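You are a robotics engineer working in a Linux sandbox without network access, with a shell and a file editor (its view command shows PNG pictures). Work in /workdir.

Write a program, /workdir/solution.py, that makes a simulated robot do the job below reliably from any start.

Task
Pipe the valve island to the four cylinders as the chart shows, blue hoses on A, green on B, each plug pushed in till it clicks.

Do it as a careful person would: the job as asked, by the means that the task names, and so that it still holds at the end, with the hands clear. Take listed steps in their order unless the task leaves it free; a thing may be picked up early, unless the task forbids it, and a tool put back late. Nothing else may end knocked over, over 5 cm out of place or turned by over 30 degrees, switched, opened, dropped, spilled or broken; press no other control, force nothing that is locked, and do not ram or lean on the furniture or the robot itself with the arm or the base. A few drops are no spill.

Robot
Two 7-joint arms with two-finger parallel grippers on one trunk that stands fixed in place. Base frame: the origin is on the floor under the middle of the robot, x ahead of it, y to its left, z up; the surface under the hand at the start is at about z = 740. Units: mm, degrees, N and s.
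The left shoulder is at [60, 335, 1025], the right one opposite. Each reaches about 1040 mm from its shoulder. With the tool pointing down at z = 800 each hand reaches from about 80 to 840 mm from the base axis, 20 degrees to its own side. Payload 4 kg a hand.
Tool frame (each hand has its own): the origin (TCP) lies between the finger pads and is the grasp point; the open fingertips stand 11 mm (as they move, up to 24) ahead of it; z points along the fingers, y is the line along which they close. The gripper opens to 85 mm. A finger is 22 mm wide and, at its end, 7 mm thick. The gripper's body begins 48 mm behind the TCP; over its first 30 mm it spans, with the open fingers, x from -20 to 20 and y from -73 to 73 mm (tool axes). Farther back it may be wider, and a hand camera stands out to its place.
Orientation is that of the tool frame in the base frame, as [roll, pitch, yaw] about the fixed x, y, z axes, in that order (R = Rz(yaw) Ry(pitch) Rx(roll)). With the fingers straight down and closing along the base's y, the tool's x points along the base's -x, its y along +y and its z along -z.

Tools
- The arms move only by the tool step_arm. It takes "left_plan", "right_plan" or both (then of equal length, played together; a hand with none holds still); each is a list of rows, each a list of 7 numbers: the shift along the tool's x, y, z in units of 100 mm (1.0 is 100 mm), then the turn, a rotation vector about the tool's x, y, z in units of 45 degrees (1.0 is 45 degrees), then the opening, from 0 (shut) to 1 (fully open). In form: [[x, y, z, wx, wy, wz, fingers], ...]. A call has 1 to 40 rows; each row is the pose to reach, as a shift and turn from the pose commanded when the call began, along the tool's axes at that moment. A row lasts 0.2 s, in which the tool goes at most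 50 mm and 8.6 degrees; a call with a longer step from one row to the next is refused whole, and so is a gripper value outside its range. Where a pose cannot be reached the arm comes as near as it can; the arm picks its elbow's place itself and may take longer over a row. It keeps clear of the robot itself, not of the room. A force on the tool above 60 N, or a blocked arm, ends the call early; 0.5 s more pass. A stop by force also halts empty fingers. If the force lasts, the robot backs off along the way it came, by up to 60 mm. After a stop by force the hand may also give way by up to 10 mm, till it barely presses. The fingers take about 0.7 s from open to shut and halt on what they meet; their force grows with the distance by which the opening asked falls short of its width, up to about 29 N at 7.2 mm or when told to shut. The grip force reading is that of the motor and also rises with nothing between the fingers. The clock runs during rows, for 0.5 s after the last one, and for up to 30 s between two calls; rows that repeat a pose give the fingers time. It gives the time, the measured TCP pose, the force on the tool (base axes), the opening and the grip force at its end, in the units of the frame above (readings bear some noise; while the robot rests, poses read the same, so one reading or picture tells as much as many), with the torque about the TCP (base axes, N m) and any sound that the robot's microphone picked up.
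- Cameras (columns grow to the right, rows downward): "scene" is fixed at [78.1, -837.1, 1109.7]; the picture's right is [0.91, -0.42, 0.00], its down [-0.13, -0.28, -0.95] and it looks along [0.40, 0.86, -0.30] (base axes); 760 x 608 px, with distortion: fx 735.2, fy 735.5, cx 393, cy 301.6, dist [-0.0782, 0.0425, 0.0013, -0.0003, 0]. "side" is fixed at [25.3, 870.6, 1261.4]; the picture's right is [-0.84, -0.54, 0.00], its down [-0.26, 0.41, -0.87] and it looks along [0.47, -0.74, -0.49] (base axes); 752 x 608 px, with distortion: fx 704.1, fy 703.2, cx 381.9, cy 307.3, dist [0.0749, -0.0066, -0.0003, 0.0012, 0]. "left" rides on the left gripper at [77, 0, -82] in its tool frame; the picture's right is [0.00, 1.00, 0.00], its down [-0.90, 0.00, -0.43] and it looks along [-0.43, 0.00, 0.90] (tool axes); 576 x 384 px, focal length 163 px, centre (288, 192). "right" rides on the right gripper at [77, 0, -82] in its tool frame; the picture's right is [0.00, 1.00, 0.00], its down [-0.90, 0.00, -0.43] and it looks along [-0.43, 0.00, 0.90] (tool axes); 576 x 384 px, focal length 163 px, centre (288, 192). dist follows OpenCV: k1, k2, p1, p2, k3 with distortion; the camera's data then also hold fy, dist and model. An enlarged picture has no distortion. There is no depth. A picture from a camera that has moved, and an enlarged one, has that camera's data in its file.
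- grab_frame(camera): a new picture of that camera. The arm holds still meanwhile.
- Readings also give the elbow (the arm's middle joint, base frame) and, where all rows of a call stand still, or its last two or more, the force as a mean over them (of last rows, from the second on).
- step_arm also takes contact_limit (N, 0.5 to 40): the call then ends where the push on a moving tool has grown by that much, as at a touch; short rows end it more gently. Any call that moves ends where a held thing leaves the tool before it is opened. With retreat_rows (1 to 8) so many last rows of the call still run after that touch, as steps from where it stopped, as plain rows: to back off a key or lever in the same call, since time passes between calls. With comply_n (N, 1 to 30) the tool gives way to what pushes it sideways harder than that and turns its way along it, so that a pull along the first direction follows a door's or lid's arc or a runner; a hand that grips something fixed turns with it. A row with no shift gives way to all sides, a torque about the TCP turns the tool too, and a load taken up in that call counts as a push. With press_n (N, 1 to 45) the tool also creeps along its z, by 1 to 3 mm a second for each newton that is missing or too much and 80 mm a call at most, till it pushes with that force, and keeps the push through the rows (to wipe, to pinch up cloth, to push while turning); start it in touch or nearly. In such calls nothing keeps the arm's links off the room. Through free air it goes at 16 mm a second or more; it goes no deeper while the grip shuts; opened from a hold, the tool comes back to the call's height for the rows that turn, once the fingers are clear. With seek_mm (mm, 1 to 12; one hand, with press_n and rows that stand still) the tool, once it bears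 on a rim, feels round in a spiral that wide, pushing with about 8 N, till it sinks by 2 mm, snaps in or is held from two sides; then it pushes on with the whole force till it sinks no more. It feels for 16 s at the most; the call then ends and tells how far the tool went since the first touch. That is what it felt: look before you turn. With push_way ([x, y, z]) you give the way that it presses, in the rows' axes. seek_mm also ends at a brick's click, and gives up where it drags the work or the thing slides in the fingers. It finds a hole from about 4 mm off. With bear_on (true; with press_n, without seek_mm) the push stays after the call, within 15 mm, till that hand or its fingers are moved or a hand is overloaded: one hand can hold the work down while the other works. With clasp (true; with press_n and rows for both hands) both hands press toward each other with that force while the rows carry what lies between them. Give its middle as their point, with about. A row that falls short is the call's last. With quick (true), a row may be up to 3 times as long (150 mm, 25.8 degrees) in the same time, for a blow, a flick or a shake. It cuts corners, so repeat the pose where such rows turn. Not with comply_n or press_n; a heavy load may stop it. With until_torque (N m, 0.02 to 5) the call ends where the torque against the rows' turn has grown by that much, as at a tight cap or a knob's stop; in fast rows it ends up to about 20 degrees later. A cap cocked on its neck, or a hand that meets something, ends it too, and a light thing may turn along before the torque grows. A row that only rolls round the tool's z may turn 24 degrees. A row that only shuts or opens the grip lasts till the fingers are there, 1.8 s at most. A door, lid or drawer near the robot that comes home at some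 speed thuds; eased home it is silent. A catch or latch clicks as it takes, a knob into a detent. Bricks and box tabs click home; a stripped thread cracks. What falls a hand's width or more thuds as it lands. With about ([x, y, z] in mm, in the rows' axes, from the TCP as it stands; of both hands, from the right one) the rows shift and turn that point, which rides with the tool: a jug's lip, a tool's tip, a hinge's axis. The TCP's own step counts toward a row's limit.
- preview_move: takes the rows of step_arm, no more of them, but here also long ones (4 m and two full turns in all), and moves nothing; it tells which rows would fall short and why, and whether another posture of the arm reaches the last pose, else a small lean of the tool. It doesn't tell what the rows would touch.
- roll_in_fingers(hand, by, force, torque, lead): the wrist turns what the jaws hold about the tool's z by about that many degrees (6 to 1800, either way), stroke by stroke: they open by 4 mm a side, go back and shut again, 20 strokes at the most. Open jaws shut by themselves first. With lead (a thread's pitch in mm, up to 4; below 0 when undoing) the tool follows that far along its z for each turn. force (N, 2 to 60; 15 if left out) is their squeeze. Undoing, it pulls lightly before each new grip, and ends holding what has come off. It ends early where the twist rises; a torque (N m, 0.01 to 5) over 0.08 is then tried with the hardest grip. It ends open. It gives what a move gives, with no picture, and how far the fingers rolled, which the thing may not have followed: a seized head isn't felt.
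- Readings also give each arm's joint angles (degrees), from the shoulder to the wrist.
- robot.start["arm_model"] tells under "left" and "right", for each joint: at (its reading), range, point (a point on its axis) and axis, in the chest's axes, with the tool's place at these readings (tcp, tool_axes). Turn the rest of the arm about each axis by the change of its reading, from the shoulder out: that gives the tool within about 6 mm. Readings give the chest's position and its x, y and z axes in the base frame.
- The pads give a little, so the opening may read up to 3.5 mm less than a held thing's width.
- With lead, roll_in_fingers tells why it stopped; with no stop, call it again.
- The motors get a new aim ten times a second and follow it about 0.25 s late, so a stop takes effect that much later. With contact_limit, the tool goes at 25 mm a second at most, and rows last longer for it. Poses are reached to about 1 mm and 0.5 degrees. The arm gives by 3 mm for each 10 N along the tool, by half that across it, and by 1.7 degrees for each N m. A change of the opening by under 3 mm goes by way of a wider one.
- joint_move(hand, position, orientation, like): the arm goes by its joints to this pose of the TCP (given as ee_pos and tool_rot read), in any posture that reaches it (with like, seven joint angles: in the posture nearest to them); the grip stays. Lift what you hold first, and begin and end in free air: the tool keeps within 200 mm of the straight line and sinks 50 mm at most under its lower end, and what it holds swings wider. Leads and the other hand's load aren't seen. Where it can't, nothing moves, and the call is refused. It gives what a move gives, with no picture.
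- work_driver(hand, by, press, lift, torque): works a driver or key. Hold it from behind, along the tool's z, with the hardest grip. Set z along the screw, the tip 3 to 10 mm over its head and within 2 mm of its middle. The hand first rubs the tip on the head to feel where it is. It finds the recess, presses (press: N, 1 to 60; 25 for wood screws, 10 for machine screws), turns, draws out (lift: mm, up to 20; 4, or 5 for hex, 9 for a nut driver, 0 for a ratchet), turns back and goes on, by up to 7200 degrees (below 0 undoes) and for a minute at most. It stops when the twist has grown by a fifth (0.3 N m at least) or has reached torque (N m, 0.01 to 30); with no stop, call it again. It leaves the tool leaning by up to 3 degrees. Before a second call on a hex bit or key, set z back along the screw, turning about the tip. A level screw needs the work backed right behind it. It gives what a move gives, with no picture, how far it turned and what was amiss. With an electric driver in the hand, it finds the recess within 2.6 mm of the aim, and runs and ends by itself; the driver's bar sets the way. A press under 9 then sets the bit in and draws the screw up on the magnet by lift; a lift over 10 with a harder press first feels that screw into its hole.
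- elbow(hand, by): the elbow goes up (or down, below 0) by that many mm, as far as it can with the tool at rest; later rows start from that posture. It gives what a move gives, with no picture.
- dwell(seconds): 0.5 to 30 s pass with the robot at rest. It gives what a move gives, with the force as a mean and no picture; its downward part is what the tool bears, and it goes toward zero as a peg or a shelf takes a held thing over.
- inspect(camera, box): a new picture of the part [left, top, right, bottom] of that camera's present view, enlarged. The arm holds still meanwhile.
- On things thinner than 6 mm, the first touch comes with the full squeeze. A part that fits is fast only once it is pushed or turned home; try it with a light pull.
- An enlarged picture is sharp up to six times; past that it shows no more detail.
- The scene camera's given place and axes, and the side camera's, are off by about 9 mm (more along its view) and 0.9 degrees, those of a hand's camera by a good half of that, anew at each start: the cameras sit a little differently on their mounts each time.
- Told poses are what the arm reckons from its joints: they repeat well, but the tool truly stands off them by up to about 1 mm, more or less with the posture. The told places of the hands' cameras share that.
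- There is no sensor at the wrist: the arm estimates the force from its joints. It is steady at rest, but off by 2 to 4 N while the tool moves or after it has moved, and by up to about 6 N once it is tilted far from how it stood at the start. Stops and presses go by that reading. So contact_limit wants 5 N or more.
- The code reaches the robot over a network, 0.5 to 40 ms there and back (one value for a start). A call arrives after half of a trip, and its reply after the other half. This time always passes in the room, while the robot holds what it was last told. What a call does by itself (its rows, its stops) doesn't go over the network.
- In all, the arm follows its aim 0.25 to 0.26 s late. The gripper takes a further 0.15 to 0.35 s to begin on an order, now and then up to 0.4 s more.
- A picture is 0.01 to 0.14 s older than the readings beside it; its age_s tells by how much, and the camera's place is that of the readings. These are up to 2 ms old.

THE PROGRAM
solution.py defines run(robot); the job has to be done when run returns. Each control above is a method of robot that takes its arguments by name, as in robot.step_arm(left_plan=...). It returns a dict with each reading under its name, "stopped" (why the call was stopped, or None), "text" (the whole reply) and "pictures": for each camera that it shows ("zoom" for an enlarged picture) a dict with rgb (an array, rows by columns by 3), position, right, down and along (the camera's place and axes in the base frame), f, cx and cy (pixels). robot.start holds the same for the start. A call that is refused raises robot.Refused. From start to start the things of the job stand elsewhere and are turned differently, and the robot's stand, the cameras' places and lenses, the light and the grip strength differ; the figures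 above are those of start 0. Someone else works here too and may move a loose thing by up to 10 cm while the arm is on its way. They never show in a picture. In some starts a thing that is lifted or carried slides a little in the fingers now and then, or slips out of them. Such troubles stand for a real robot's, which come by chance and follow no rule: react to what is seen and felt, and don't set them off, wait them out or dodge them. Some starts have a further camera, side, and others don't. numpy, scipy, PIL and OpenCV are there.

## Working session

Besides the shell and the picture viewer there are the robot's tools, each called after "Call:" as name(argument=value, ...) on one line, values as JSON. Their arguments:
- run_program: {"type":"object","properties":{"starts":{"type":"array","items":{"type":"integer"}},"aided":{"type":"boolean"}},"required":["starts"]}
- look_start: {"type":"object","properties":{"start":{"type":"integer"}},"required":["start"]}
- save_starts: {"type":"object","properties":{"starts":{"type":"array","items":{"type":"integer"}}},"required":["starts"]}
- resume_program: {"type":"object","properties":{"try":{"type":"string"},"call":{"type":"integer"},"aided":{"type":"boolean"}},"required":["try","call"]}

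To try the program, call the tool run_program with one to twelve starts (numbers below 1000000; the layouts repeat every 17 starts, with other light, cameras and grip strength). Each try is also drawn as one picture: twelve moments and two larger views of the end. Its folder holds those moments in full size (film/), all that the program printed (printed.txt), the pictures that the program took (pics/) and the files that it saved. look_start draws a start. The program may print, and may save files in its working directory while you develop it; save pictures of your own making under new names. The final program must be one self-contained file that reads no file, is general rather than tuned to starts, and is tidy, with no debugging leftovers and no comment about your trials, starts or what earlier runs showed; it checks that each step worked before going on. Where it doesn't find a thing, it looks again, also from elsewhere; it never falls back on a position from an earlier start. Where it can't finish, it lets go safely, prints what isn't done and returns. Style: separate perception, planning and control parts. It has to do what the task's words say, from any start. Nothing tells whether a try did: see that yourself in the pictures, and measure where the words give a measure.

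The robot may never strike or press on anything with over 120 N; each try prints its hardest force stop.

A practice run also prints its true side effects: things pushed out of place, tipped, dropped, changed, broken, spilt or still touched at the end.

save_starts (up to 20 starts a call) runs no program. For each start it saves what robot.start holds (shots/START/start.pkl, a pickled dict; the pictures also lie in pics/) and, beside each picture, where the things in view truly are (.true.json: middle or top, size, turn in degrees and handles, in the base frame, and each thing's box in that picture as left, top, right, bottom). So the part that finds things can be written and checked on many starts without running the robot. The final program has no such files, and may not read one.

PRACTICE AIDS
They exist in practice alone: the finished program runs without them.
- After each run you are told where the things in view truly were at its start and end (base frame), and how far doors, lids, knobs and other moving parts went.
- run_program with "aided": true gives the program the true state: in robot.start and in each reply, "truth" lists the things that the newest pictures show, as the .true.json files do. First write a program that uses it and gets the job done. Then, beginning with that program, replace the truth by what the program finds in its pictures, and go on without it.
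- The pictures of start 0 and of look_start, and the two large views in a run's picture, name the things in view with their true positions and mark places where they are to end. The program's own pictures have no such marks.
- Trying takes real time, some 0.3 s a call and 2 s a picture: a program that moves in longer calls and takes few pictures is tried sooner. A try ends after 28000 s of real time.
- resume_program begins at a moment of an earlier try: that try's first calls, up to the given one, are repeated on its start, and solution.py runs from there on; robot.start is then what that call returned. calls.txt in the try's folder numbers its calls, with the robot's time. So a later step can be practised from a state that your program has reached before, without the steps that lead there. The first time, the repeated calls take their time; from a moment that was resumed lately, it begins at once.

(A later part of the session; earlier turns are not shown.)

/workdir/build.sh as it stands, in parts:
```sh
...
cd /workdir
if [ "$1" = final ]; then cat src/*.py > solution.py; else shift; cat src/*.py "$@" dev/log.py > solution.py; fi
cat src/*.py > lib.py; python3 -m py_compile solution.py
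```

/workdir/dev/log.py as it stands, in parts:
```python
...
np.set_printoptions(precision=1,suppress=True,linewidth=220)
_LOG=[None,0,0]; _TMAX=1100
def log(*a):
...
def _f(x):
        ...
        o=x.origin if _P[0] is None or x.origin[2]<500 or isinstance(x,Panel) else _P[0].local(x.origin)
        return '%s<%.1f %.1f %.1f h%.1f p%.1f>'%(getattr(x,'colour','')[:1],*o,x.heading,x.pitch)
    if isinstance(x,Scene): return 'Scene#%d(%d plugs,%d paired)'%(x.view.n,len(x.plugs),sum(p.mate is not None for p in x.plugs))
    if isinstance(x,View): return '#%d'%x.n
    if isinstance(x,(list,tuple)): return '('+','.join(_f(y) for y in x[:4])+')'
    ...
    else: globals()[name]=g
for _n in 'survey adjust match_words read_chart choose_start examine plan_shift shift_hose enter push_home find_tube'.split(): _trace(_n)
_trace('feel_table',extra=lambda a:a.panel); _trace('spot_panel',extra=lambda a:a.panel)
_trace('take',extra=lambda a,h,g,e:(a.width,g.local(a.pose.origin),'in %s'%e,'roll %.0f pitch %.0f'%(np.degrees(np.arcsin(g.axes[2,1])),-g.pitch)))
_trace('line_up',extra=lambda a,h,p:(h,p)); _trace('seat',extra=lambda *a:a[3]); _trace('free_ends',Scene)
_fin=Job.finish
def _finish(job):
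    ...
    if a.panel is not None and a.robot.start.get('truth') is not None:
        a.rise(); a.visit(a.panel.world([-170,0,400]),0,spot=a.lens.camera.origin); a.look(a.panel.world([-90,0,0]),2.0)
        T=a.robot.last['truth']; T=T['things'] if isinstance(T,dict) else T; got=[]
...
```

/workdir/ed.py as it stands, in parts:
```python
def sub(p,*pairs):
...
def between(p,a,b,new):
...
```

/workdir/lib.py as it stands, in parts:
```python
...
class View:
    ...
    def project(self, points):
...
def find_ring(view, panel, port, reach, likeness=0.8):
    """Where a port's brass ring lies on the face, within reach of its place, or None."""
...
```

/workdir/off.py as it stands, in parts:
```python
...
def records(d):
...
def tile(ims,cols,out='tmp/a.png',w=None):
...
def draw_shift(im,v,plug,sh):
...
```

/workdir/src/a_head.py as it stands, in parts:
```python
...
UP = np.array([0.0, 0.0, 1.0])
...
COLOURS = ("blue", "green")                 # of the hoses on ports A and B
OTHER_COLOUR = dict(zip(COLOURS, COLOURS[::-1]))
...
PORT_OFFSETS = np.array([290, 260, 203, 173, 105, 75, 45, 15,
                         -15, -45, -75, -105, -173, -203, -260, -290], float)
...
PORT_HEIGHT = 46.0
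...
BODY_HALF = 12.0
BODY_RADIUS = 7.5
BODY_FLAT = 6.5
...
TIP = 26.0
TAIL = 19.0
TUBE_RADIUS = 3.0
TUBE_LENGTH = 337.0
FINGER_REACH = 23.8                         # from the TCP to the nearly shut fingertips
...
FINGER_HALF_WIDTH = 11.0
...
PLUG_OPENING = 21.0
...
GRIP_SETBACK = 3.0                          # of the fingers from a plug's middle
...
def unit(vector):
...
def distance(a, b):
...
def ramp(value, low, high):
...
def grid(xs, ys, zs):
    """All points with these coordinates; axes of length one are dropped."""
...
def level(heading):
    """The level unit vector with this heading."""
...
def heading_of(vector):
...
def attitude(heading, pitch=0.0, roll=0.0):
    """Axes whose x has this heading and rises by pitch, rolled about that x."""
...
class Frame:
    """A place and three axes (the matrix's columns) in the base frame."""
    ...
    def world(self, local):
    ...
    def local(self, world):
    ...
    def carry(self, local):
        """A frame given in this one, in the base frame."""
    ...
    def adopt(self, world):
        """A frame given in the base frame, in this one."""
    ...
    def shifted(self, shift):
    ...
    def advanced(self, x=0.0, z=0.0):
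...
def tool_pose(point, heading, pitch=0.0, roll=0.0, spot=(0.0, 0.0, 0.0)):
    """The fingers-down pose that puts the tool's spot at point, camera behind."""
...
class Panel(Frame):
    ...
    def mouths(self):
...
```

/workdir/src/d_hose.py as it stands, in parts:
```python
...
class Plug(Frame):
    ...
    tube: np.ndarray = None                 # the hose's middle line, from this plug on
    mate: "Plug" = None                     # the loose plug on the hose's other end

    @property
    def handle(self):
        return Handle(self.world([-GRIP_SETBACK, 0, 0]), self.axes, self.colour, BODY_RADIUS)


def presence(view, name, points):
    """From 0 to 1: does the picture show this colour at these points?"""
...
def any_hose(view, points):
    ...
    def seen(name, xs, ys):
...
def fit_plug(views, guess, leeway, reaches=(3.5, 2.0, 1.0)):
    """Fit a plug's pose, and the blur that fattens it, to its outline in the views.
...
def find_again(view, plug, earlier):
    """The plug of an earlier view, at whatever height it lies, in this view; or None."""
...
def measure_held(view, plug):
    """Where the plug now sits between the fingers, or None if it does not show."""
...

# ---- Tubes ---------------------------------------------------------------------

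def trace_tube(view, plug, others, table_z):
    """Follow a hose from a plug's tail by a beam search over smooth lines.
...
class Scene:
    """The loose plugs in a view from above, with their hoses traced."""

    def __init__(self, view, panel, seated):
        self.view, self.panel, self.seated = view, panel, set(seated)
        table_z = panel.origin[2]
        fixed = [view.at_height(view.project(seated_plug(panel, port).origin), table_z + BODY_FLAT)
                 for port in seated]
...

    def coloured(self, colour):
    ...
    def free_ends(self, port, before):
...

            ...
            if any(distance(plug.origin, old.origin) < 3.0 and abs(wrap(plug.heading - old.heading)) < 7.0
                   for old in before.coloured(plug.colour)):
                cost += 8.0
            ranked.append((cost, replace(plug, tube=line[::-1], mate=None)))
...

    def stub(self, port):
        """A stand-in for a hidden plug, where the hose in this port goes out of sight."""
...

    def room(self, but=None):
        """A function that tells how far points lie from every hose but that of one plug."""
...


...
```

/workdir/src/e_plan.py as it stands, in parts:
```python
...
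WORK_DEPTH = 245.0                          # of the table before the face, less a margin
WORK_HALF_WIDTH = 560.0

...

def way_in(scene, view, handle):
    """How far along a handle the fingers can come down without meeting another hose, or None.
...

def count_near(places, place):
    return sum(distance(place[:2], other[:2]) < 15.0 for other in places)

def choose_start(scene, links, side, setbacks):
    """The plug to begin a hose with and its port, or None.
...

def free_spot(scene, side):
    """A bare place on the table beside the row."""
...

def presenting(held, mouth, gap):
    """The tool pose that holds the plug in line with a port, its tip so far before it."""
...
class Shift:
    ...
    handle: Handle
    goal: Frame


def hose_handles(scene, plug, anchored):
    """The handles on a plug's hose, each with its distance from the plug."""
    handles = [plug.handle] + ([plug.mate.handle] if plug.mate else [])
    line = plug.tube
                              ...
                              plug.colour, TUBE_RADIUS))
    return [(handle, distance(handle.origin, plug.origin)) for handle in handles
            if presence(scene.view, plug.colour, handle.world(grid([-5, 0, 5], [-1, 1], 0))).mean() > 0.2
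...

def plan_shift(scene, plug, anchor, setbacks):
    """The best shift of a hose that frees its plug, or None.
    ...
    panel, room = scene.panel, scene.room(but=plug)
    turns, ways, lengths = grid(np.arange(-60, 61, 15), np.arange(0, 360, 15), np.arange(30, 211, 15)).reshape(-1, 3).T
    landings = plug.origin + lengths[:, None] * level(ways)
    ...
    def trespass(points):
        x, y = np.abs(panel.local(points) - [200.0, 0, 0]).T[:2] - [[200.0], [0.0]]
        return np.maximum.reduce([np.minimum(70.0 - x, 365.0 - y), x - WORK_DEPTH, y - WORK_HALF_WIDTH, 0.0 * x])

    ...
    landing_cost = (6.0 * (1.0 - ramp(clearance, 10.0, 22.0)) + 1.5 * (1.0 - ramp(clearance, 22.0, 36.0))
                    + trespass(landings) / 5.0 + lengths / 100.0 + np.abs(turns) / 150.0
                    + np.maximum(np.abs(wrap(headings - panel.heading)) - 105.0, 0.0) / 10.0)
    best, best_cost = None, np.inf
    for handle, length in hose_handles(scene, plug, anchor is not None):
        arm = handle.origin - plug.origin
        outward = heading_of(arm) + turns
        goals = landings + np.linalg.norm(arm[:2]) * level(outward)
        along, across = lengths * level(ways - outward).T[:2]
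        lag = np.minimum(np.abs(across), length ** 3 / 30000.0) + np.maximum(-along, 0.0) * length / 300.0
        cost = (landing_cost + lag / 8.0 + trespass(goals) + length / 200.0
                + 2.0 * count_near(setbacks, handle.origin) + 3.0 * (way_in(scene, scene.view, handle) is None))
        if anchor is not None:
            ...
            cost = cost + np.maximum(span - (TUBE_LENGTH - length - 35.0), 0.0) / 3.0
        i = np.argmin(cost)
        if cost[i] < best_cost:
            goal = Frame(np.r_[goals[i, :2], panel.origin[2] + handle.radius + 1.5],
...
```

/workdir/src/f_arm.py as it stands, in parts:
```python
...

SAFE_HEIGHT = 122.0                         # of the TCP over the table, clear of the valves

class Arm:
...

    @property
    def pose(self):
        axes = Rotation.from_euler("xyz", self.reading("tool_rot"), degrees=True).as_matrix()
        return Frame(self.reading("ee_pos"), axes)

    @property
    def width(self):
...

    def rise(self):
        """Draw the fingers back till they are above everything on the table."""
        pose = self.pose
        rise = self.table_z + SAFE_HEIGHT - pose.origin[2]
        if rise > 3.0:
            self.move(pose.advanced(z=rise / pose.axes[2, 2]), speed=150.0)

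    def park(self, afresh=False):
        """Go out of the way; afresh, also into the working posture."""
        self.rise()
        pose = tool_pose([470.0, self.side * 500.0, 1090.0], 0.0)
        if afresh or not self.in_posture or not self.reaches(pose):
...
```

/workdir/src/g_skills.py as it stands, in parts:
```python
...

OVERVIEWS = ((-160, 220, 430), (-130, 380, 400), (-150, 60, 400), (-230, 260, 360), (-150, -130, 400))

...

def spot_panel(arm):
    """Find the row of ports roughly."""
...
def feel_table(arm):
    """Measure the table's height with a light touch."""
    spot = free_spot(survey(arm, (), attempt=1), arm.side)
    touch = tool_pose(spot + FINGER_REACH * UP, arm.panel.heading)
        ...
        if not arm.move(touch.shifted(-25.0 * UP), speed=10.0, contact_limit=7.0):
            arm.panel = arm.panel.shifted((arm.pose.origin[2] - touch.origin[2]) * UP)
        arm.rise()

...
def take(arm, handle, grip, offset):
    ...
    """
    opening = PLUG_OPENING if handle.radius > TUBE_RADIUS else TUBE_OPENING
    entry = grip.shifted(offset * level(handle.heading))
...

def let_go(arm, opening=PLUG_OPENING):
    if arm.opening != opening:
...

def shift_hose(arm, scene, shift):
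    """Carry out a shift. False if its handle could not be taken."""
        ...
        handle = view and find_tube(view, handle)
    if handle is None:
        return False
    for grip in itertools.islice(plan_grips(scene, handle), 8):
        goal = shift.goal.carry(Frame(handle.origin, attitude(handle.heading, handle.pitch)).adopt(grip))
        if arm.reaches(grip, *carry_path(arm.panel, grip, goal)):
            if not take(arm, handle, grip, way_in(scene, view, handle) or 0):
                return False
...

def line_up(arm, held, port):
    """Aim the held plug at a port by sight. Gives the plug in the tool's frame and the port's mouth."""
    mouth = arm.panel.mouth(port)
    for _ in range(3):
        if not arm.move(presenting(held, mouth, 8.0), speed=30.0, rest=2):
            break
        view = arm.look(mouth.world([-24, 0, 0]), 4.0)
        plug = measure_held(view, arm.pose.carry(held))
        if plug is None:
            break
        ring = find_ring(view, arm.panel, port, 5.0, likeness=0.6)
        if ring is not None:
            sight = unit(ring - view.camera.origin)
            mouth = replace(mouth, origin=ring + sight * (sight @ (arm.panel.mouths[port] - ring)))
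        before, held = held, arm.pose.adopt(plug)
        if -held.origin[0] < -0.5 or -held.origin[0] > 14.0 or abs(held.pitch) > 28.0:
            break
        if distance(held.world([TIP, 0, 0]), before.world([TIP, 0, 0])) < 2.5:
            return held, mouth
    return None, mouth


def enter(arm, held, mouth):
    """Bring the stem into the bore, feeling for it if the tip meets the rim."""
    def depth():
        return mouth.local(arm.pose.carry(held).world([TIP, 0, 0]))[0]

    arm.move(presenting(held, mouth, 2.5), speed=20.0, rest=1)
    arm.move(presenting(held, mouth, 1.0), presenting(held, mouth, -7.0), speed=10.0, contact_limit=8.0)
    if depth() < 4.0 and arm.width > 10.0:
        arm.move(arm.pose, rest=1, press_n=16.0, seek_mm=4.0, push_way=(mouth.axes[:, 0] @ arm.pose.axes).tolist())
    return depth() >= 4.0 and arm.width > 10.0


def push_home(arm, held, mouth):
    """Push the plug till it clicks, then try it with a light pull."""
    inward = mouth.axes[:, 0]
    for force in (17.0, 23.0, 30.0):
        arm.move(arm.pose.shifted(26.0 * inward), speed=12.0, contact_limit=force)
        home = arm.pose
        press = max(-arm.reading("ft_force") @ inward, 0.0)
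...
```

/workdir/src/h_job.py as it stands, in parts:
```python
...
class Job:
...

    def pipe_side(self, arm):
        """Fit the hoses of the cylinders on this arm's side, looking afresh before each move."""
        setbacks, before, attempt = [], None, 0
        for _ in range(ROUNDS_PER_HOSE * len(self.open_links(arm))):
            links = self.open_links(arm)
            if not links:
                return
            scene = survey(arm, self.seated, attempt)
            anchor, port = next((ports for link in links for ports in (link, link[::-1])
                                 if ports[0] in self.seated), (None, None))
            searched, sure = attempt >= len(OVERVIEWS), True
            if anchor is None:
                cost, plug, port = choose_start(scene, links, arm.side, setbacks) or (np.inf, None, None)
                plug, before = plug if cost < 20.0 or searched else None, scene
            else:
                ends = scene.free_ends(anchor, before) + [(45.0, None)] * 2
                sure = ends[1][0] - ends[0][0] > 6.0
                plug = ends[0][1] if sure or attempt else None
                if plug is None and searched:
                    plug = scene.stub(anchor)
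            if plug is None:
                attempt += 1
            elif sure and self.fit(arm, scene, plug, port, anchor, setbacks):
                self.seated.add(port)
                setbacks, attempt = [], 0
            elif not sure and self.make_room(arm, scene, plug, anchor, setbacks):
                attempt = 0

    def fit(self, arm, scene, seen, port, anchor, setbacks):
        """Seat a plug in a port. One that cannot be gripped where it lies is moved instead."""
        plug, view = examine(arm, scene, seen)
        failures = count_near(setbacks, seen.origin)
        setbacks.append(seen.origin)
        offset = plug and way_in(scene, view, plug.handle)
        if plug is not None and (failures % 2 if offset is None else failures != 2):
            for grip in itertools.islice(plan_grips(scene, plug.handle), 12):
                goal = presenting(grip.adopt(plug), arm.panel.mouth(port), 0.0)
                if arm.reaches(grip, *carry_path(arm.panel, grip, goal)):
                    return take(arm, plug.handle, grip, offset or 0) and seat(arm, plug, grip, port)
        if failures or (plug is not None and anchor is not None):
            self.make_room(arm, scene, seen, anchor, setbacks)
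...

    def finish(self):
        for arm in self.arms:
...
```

View /workdir/tmp/a.png

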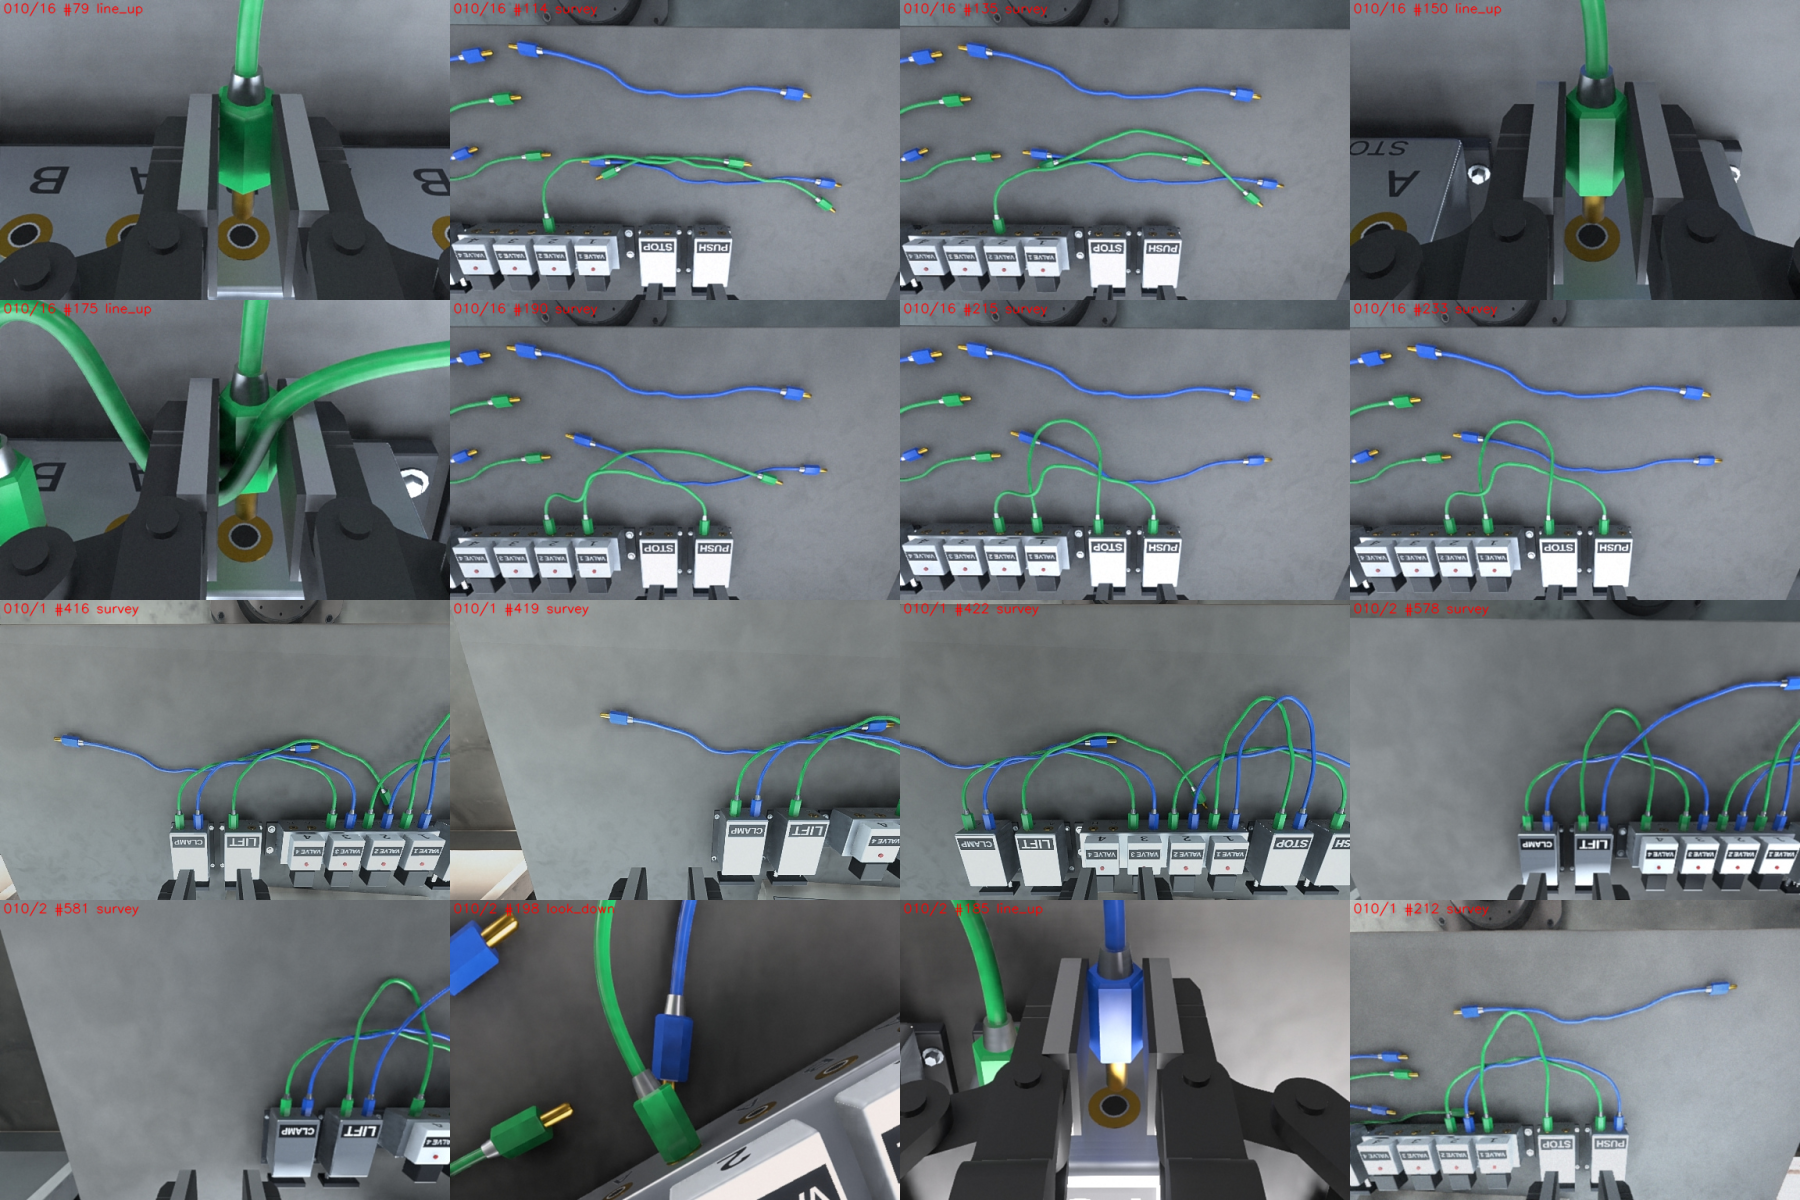

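```bash
cd /workdir
python3 - <<'E'
from ed import *
# ---- perception
sub('src/d_hose.py','''other end

    @property''','''other end
    seen: bool = True                       # false if only its hose tells where it is

    @property''')
between('src/d_hose.py','    def stub(','    def room(','''    def hidden_end(self, plug):
        """A stand-in for the unseen plug where this plug's hose goes out of sight."""
        line = trace_tube(self.view, plug, [], self.panel.origin[2])[0][::-1]
        mate = plug if plug in self.plugs else None
        return Plug(line[0], attitude(heading_of(line[0] - line[1])), plug.colour, line, mate, False).advanced(TAIL)

''')
sub('src/d_hose.py','                cost += 8.0','                cost += 16.0')
sub('src/d_hose.py','''# ---- Tubes''','''def standing_out(view, panel, port):
    """How far the plug in a port stands out from home, or None if no plug shows there."""
    home = seated_plug(panel, port)
    fits = [fit_plug([view], home.advanced(-out), [3, 1, 0.3, 20, 2, 2]) for out in (0.0, 5.0, 10.0)]
    plug, quality = max(fits, key=lambda fit: fit[1] + 0.01 * home.local(fit[0].origin)[0])
    return -float(home.local(plug.origin)[0]) if quality > 0.2 else None


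# ---- Tubes''')
# ---- planning
between('src/e_plan.py','def way_in(','def count_near','''def foreign_cover(view, handle, along):
    """For each place along a handle, the width in mm of other hoses beside and over it."""
    pixel = view.camera.local(handle.origin)[2] / view.focal
    across = np.arange(-handle.radius - 11.0, handle.radius + 11.1)
    patch = Frame(handle.origin, attitude(handle.heading)).world(grid(along, across, 0))
    inner = np.abs(across) <= handle.radius + 2.0 + 1.2 * pixel
    others = np.where(inner, presence(view, OTHER_COLOUR[handle.colour], patch), any_hose(view, patch))
    own = np.full(len(along), 2.0 * TUBE_RADIUS + 1.0)
    if handle.radius > TUBE_RADIUS:
        x, margin = along - GRIP_SETBACK, 2.0 + 4.0 * pixel
        own = np.select([np.abs(x) < BODY_HALF + margin, x > 0.0], [np.inf, 0.0], own)
    same = np.sum(presence(view, handle.colour, patch[:, inner]) > 0.6, axis=1)
    return np.sum(others > 0.6, axis=1) + np.maximum(same - own - 3.0 * pixel, 0.0)


def way_in(scene, view, handle):
    """How far along a handle the fingers can come down without meeting another hose, or None.

    From there they slide to the handle and sweep aside whatever lies by it.
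    """
    grip = next(plan_grips(scene, handle), None)
    if grip is None:
        return None
    along = np.arange(-60.0, 61.0)
    cover = foreign_cover(view, handle, along)
    for offset in (0, 6, -6, 12, -12, 18, -18, 24, -24, 30, -30, 36, -36, 42):
        if (cover[np.abs(along - offset) <= FINGER_HALF_WIDTH + 1.0].sum() <= 6.0
                and min(cover[(along - offset) // 24 == end].sum() for end in (-1, 0)) <= 25.0
                and (offset == 0 or gripper_gap(scene, grip.shifted(offset * level(handle.heading))) > 1.0)):
            return offset
    return None


def under_bows(scene, points):
    """How deep points lie in the ground that the fitted hoses hang over."""
    x, y = np.moveaxis(scene.panel.local(points)[..., :2], -1, 0)
    depth = np.zeros_like(x)
    for link in scene.bows:
        half_span, middle = np.ptp(PORT_OFFSETS[list(link)]) / 2.0, PORT_OFFSETS[list(link)].mean()
        reach = BODY_HALF + TAIL + np.sqrt((0.46 * TUBE_LENGTH) ** 2 - min(half_span, 140.0) ** 2) + 20.0
        spread = (np.abs(x / reach) ** 3 + np.abs((y - middle) / (half_span + 25.0)) ** 3) ** (1.0 / 3.0)
        depth = np.maximum(depth, (1.0 - spread) * min(reach, half_span + 25.0))
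    return depth


''')
between('src/e_plan.py','def choose_start(','def free_spot','''def choose_start(scene, links, side, setbacks, any_side):
    """The plug to begin a hose with, and its port; None twice if there is none.

    The hoses nearest to the face go first and make the widest, shallowest bows, so
    that few bows hang over loose hoses. The end for the valve goes first, which leaves
    the other end out in the open. The setbacks are places where a try has failed.
    """
    choices = [(np.inf, None, None)]
    for colour in COLOURS:
        same = [link for link in links if COLOURS[link[0] % 2] == colour]
        plugs = scene.coloured(colour) if same else []
        for plug in plugs + [scene.hidden_end(plug) for plug in plugs if plug.mate is None]:
            link = max(same, key=lambda ports: np.ptp(PORT_OFFSETS[list(ports)]))
            near, far = scene.panel.local([plug.origin, plug.tube[-1]])
            port = max(link) if far[1] > near[1] else min(link)
            way = unit(far - near) * TUBE_LENGTH / 2.0
            middle = near + way if plug.seen else far - way
            if side * middle[1] > 0.0 or any_side:
                hindered = not plug.seen or way_in(scene, scene.view, plug.handle) is None
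                choices.append((-middle[0] / 100.0 + 1.0 * hindered + 5.0 * (port == link[1])
                                + 0.7 * count_near(setbacks, plug.origin) + 9.0 * (side * middle[1] < 0.0), plug, port))
    return min(choices, key=lambda choice: choice[0])[1:]


def choose_end(scene, anchor, before, patient):
    """The free plug of the hose in a port, and whether it surely is that hose's."""
    ends = scene.free_ends(anchor, before) + [(np.inf, None)] * 2
    (cost, plug), (next_cost, _) = ends[:2]
    if cost > 8.0:
        return scene.hidden_end(seated_plug(scene.panel, anchor)), False
    return plug, cost < (4.0 if patient else -5.0) and next_cost - cost > 8.0


''')
sub('src/e_plan.py','''    handles = [plug.handle] + ([plug.mate.handle] if plug.mate else [])''','''    handles = [end.handle for end in (plug, plug.mate) if end is not None and end.seen]''',
'''    """The handles on a plug's hose, each with its distance from the plug."""''','''    """The handles on a plug's hose that the gripper can get at."""''',
'return [(handle, distance(handle.origin, plug.origin)) for handle in handles','return [handle for handle in handles',
'def plan_shift(scene, plug, anchor, setbacks):','def plan_shift(scene, plug, handles, anchor, setbacks):','np.arange(30, 211, 15)','np.arange(30, 301, 15)',
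'''    for handle, length in hose_handles(scene, plug, anchor is not None):
        arm = handle.origin - plug.origin
        outward = heading_of(arm) + turns
        goals = landings + np.linalg.norm(arm[:2]) * level(outward)
''','''    for handle in handles:
        length = distance(handle.origin[:2], plug.origin[:2])
        outward = heading_of(handle.origin - plug.origin) + turns
        goals = landings + length * level(outward)
''','''+ trespass(landings) / 5.0 + lengths''','''+ trespass(landings) / 5.0 + np.minimum(under_bows(scene, landings) / 8.0, 3.0)
                    + lengths''','365.0 - y','350.0 - y','WORK_HALF_WIDTH = 560.0','WORK_HALF_WIDTH = 610.0',
'''+ 2.0 * count_near(setbacks, handle.origin) + 3.0 * (way_in(scene, scene.view, handle) is None))''','''+ under_bows(scene, handle.origin) / 25.0 + under_bows(scene, goals) / 25.0
                + 2.0 * count_near(setbacks, handle.origin) + 5.0 * (way_in(scene, scene.view, handle) is None))''',
'''        i = np.argmin(cost)
''','''        else:
            far_ends = landings + (TUBE_LENGTH + 2.0 * TAIL) * level(outward)
            cost = cost + np.maximum(trespass(far_ends) - 110.0, 0.0) * ramp(length, 60.0, 150.0) / 8.0
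        i = np.argmin(cost)
''')
sub('src/d_hose.py','def __init__(self, view, panel, seated):','def __init__(self, view, panel, seated=(), links=()):','''set(seated)
''','''set(seated)
        self.bows = [link for link in links if self.seated.issuperset(link)]
''')
# ---- control
between('src/f_arm.py','    def rise(self):','    def park(','''    def rise(self):
        """Draw the fingers back till they are above everything, slipping off a hose that hangs on them."""
        for retreat in (50.0, 50.0, -30.0, 0.0):
            pose = self.pose
            rise = self.table_z + SAFE_HEIGHT - pose.origin[2]
            if rise < 3.0 or self.move(pose.advanced(z=rise / pose.axes[2, 2]), contact_limit=12.0):
                return
            self.move(self.pose.advanced(retreat, 15.0), opening=self.opening + 10.0, contact_limit=12.0)

''')
sub('src/f_arm.py','SAFE_HEIGHT = 122.0 ','SAFE_HEIGHT = 160.0 ','''        self.rise()
        pose = tool_pose([470''','''        pose = tool_pose([470''')
between('src/g_skills.py','OVERVIEWS = ','def spot_panel','''# Places to look down from, in the panel's frame, for the left arm.
LOOKOUTS = ((-160, 220), (-130, 400), (-150, 40), (-30, 340), (-230, 260), (-150, -130))


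def look_over(arm, x, y):
    """A wide view of the table from above this place in the panel's frame."""
    place = arm.panel.world([x, y, 420.0])
    if not (arm.visit(place, arm.panel.heading, spot=arm.lens.camera.origin, opening=PLUG_OPENING) and arm.in_posture):
        arm.park(afresh=True)
        arm.visit(place, arm.panel.heading, spot=arm.lens.camera.origin, opening=PLUG_OPENING)
    return arm.look(arm.panel.world([x + 40.0, y, 0]), 2.0)


''')
sub('src/g_skills.py','free_spot(survey(arm, (), attempt=1), arm.side)','free_spot(Scene(look_over(arm, -130.0, arm.side * 380.0), arm.panel), arm.side)','''arm.pose.origin[2] - touch.origin[2]) * UP)
        arm.rise()''','''arm.pose.origin[2] - touch.origin[2]) * UP)
        arm.move(touch.shifted(100.0 * UP))''')
between('src/g_skills.py','def let_go(','def shift_hose','''def take_plug(arm, plug, grip, offset):
    """Grip a plug and see how it sits. Gives it in the tool's frame, or None with the hand clear."""
    if not take(arm, plug.handle, grip, offset):
        return None
    for tries_left in (2, 1, 0):
        held = grip.adopt(replace(plug, axes=attitude(plug.heading, plug.pitch)))
        held = held_plug(arm, arm.look(arm.pose.world(held.origin), 4.0), held)
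        if held is None or not arm.holds_plug:
            break
        if 0.8 < setback(held) < 9.0 or not tries_left:
            return held
        arm.pinch(PLUG_OPENING)
        arm.move(arm.pose.shifted((setback(held) - GRIP_SETBACK - 1.5) * level(plug.heading)), contact_limit=12.0)
        arm.pinch(0.0)
    let_go(arm)
    return None


def held_plug(arm, view, held):
    plug = measure_held(view, arm.pose.carry(held))
    return plug and arm.pose.adopt(plug)


def let_go(arm, opening=PLUG_OPENING):
    if arm.opening != opening:
        arm.pinch(opening)
    arm.rise()


def set_down(arm, pose):
    """Carry what the hand holds gently to a pose on the table, and let go of it.

    If the hose holds the hand back on the way, it is laid down there.
    """
    path = carry_path(arm.panel, arm.pose, pose)
    if not arm.move(*path[:-1], pose.advanced(z=-20.0), contact_limit=16.0):
        pose = arm.pose.shifted(20.0 * unit(path[0].origin - arm.pose.origin - UP) + (pose.origin[2] - arm.pose.origin[2]) * UP)
    if arm.width > 1.0:
        arm.move(pose, speed=25.0, contact_limit=7.0)
    let_go(arm, 30.0)


''')
sub('src/g_skills.py','''        goal = shift.goal.carry(Frame(handle.origin, attitude(handle.heading, handle.pitch)).adopt(grip))
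''','''        goal = shift.tool_goal(handle, grip)
''','''    if handle is None:
        return False
    for grip''','''    offset = handle and way_in(scene, view, handle)
    if handle is None or (offset is None and under_bows(scene, handle.origin) > 0.0):
        return False
    for grip''','way_in(scene, view, handle) or 0','offset or 0')
sub('src/e_plan.py','''    goal: Frame
''','''    goal: Frame

    def tool_goal(self, handle, grip):
        """Where a hand that has this grip on the handle has to go."""
        return self.goal.carry(Frame(handle.origin, attitude(handle.heading, handle.pitch)).adopt(grip))
''','def presenting(','''def setback(held):
    """How far a held plug's middle is ahead of the fingers' middle."""
    return -held.origin[0]


def presenting(''')
sub('src/f_arm.py','''    @property
    def table_z''','''    @property
    def holds_plug(self):
        return self.opening == 0.0 and 2.0 * BODY_FLAT - 3.0 < self.width < 2.0 * BODY_RADIUS + 1.5

    @property
    def table_z''')
between('src/g_skills.py','def line_up(','','''def line_up(arm, held, port):
    """Aim the held plug at a port by sight. Gives the plug in the tool's frame (or None) and the port's mouth."""
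    mouth = arm.panel.mouth(port)
    for _ in range(3):
        if not arm.move(presenting(held, mouth, 8.0), speed=25.0, rest=2, contact_limit=12.0) and not arm.holds_plug:
            break
        view = arm.look(mouth.world([-24, 0, 0]), 4.0)
        before, held = held, held_plug(arm, view, held)
        if held is None or not -0.5 < setback(held) < 14.0 or abs(held.pitch) > 28.0:
            break
        ring = find_ring(view, arm.panel, port, 5.0, likeness=0.6)
        if ring is not None:
            sight = unit(ring - view.camera.origin)
            mouth = replace(mouth, origin=ring + sight * (sight @ (arm.panel.mouths[port] - ring)))
        if distance(held.world([TIP, 0, 0]), before.world([TIP, 0, 0])) < 2.5:
            return held, mouth
    return None, mouth


def enter(arm, held, mouth):
    """Bring the stem into the bore, feeling for it if the tip meets the rim."""
    def inside():
        return mouth.local(arm.pose.carry(held).world([TIP, 0, 0]))[0] > 4.0

    arm.move(presenting(held, mouth, 2.5), speed=20.0, rest=1)
    arm.move(presenting(held, mouth, 1.0), presenting(held, mouth, -7.0), speed=10.0, contact_limit=8.0)
    if arm.holds_plug and not inside():
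        arm.move(arm.pose, rest=1, press_n=16.0, seek_mm=4.0, push_way=(mouth.axes[:, 0] @ arm.pose.axes).tolist())
    return arm.holds_plug and inside()


def push_home(arm):
    """Push the plug in till it clicks, then try it with a light pull."""
    inward = arm.panel.axes[:, 0]
    for force in (17.0, 23.0, 30.0):
        arm.move(arm.pose.shifted(26.0 * inward), speed=12.0, contact_limit=force)
        home = arm.pose
        press = max(-arm.reading("ft_force") @ inward, 0.0)
        arm.move(home.shifted(-(0.4 * press + 4.5) * inward), speed=20.0, rest=2)
        if not arm.holds_plug:
            break
        if (home.origin - arm.pose.origin) @ inward < 2.5 and "snap" in " ".join(arm.sounds):
            return arm.move(arm.pose.shifted(2.5 * inward))
    return False


def seat(arm, held, port):
    """Carry the held plug to its port, seat it and let go. If that fails, the hand keeps its grip."""
    arm.sounds.clear()
    lift, *path = carry_path(arm.panel, arm.pose, presenting(held, arm.panel.mouth(port), 15.0))
    if setback(held) < -0.5 or not (arm.move(lift, contact_limit=16.0) and arm.move(*path, speed=120.0)):
        return False
    for _ in range(3):
        held, mouth = line_up(arm, held, port)
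        if held is None:
            break
        if enter(arm, held, mouth) and push_home(arm):
            let_go(arm, RELEASE_OPENING)
            return True
        if not arm.holds_plug:
            break
        arm.move(presenting(held, mouth, 13.0), speed=20.0, contact_limit=20.0)
    return False


def push_further(arm, port, out):
    """Grip a plug that stands so far out of its port, and push it home."""
    handle = seated_plug(arm.panel, port).advanced(-out).handle
    grip = tool_pose(handle.origin, handle.heading, spot=(0, 0, FINGER_REACH - 5.0))
    arm.sounds.clear()
    done = take(arm, handle, grip, 0) and push_home(arm)
    let_go(arm, RELEASE_OPENING)
    return done


def check_ports(arm, ports):
    """For each of these ports, how far its plug stands out; None if it has no plug."""
    found = {}
    for x in (-70.0, -25.0, -120.0):
        for group in np.arange(len(PORT_OFFSETS)).reshape(-1, 4):
            unsure = [port for port in group if port in ports and not is_home(found.get(port))]
            y = PORT_OFFSETS[group].mean()
            if unsure and arm.visit(arm.panel.world([x, y, 260.0]), arm.panel.heading, spot=arm.lens.camera.origin):
                view = arm.look(arm.panel.world([-15, y, PORT_HEIGHT]), 4.0)
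                for port in unsure:
                    out = standing_out(view, arm.panel, port)
                    found[int(port)] = found.get(port) if out is None else out
    return found


def is_home(out):
    return out is not None and out < 2.0
''')
sub('src/a_head.py','TUBE_OPENING','RELEASE_OPENING = 19.5\nTUBE_OPENING')
between('src/h_job.py','    def pipe_side(','    def finish','''    def pipe_side(self, arm):
        """Fit the hoses of the cylinders on this arm's side, looking afresh before each move."""
        setbacks, before, looks, hint = [], None, 0, None
        for _ in range(ROUNDS_PER_HOSE * len(self.open_links(arm))):
            x, y = LOOKOUTS[looks % len(LOOKOUTS)]
            view = look_over(arm, *(hint if hint and looks % 2 else (x, arm.side * y)))
            links = self.open_links(arm)
            if not links:
                return
            scene = Scene(view, arm.panel, self.seated, self.links)
            anchor, port = next((ports for link in links for ports in (link, link[::-1])
                                 if ports[0] in self.seated), (None, None))
            if anchor is None:
                plug, port = choose_start(scene, links, arm.side, setbacks, looks >= len(LOOKOUTS))
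                sure, before = plug is not None and plug.seen, scene
            else:
                plug, sure = choose_end(scene, anchor, before, looks >= 2)
            looks += 1
            if sure:
                if self.fit(arm, scene, plug, port, anchor, setbacks):
                    self.seated.add(port)
                    setbacks = []
                looks = 0
            elif plug is not None:
                hint = lookout_for(scene, plug)
                if looks > (1 if anchor is None else 3) and self.make_room(arm, scene, plug, anchor, setbacks):
                    looks = 0

    def fit(self, arm, scene, seen, port, anchor, setbacks):
        """Seat a plug in a port. One that cannot be gripped where it lies is moved instead."""
        plug, view = examine(arm, scene, seen)
        failures = count_near(setbacks, seen.origin)
        setbacks.append(seen.origin)
        offset = plug and way_in(scene, view, plug.handle)
        if plug is not None and (failures % 4 == 3 if offset is None else failures % 3 != 2):
            for grip in itertools.islice(plan_grips(scene, plug.handle), 12):
                goal = presenting(grip.adopt(plug), arm.panel.mouth(port), 0.0)
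                if arm.reaches(grip, *carry_path(arm.panel, grip, goal)):
                    held = take_plug(arm, plug, grip, offset or 0)
                    if held is None or seat(arm, held, port):
                        return held is not None
                    aside = plan_shift(scene, plug, [plug.handle], anchor, [])
                    if arm.width > 1.0:
                        set_down(arm, aside.tool_goal(plug.handle, grip) if aside else grip)
                    else:
                        let_go(arm)
                    return False
        if failures or (plug is not None and anchor is not None):
            self.make_room(arm, scene, seen, anchor, setbacks)
        return False

    @staticmethod
    def make_room(arm, scene, plug, anchor, setbacks):
        """Shift a plug's hose so that the plug lies free."""
        handles = hose_handles(scene, plug, anchor is not None)
        for _ in range(3):
            shift = plan_shift(scene, plug, handles, anchor, setbacks)
            if shift is None:
                break
            setbacks.append(shift.handle.origin)
            if shift_hose(arm, scene, shift):
                return True
        if not plug.seen:
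            setbacks.append(plug.origin)
        return False

    def check_side(self, arm):
        """See that every plug on this arm's side is home, and push in any that is not."""
        ports = [port for link in self.links if PORT_OFFSETS[link[1]] * arm.side > 0 for port in link]
        for port, out in check_ports(arm, self.seated.intersection(ports)).items():
            if out is None or not (is_home(out) or push_further(arm, port, out)):
                self.seated.discard(port)

    def do(self):
        if not self.get_ready():
            return
        for arm, other in zip(self.arms, self.arms[::-1]):
            other.park()
            self.pipe_side(arm)
            self.check_side(arm)

''')
sub('src/e_plan.py','def free_spot','''def lookout_for(scene, plug):
    """A place in the panel's frame to look down on a plug and its hose from."""
    x, y, _ = scene.panel.local(0.7 * plug.origin + 0.3 * plug.tube[-1])
    return float(np.clip(x - 20.0, -230.0, -10.0)), float(np.clip(y, -480.0, 480.0))


def free_spot''')
sub('src/d_hose.py','for old in before.coloured(plug.colour)):','for old in (before.coloured(plug.colour) if before else ())):')
sub('dev/log.py',"'survey adjust","'look_over choose_end check_ports push_further take_plug adjust","    if isinstance(x,View)","    if isinstance(x,dict): return ' '.join('%s:%s'%(k,_f(v)) for k,v in x.items())\n    if isinstance(x,View)","getattr(x,'colour','')[:1]","getattr(x,'colour','')[:1]+('' if getattr(x,'seen',1) else '?')","extra=lambda *a:a[3]","extra=lambda *a:a[2]","_TMAX=1100","_TMAX=1400")
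between('dev/log.py',"        a.rise(); a.visit(","        want=","""        a.visit(a.panel.world([-170,0,400]),0,spot=a.lens.camera.origin); got=[]
        for y in (230,-230):
            a.look(a.panel.world([-60,y,0]),3.2)
            T=a.robot.last['truth']; T=T['things'] if isinstance(T,dict) else T
            for t in T:
                if 'air hose' in t['name']:
                    C=a.panel.local(t['corners']); P=np.argmin(abs(PORT_OFFSETS-C[:,1:2]),1)
                    got.append([t['name'][0],*{int(p) if np.linalg.norm(c-[-29,PORT_OFFSETS[p],46])<5 else -1 for p,c in zip(P,C)}])
        a.look(a.panel.world([-90,0,0]),2.0)
""")
E
./build.sh dev && python3 -c "import solution" && cat > t5.py <<'E'
from off import *
L=[(4,2),(5,3),(6,0),(7,1),(8,14),(9,15),(10,12),(11,13)]
ims=[]
def case(s,n,seated,side,anchor=None):
    R={r['n']:r for r in records('runs/010_start%d'%s)}; v=view(R[n]); sc=Scene(v,v.panel,seated,L)
    links=[l for l in L if not set(l)<=set(seated) and (l[0]<8)==(side>0)]
    p,port=choose_start(sc,links,side,[],False) if anchor is None else choose_end(sc,anchor,None,False)
    t=time.time(); sh=plan_shift(sc,p,hose_handles(sc,p,anchor is not None),anchor,[])
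    print(s,n,v.panel.local(p.origin),p.seen,port,way_in(sc,v,p.handle),'%.1f'%(time.time()-t))
    im=v.rgb.copy(); G=v.panel.world(grid(np.arange(-280,0,6),np.arange(-400,400,6),3).reshape(-1,3))
    for q in v.project(G[under_bows(sc,G)>0]): cv2.circle(im,(int(q[0]),int(q[1])),0,(255,255,255))
    ims.append(draw_shift(im,v,p,sh)); return R,sc,p
R,sc,p=case(16,160,{7,1},1)
v=view(R[163]); q=find_again(v,p,sc.view); print('close',q and way_in(sc,v,q.handle)); ims.append(v.rgb)
case(16,215,{7,1,5,3},1)
case(1,416,set(range(10))|{14,15,13},-1,13)
case(1,416,set(range(10))|{14,15,13,11},-1)
case(6,306,set(range(8)),-1)
R=records('runs/010_start2'); v=view(R[-1]); print([standing_out(v,v.panel,p) for p in range(16)])
tile(ims,3,w=500)
E
python3 t5.py
```

```text
16 160 [-116.6   81.2    6.5] True 6 36 0.3
close 36
16 215 [-140.4   64.2    6.5] True 6 12 0.3
1 416 [-28.8  53.1   4. ] False False None 0.3
1 416 [-118.6  -93.6    6.5] True 10 None 0.4
6 306 [ 148.3 -309.4    4. ] False 8 0 0.3
[0.9292898533864521, 0.4440941877567588, 0.22549516513775691, 0.2950161685573645, 1.4005737848365376, 0.6871116572360751, 0.6511999675021412, 1.5158393114769873, 1.8872110291217048, 0.683488350590699, 0.9745532622425208, 0.3127907601819055, 1.3292777891860097, -0.09148861663103301, 0.8457384207556721, -0.749270058059994]
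```

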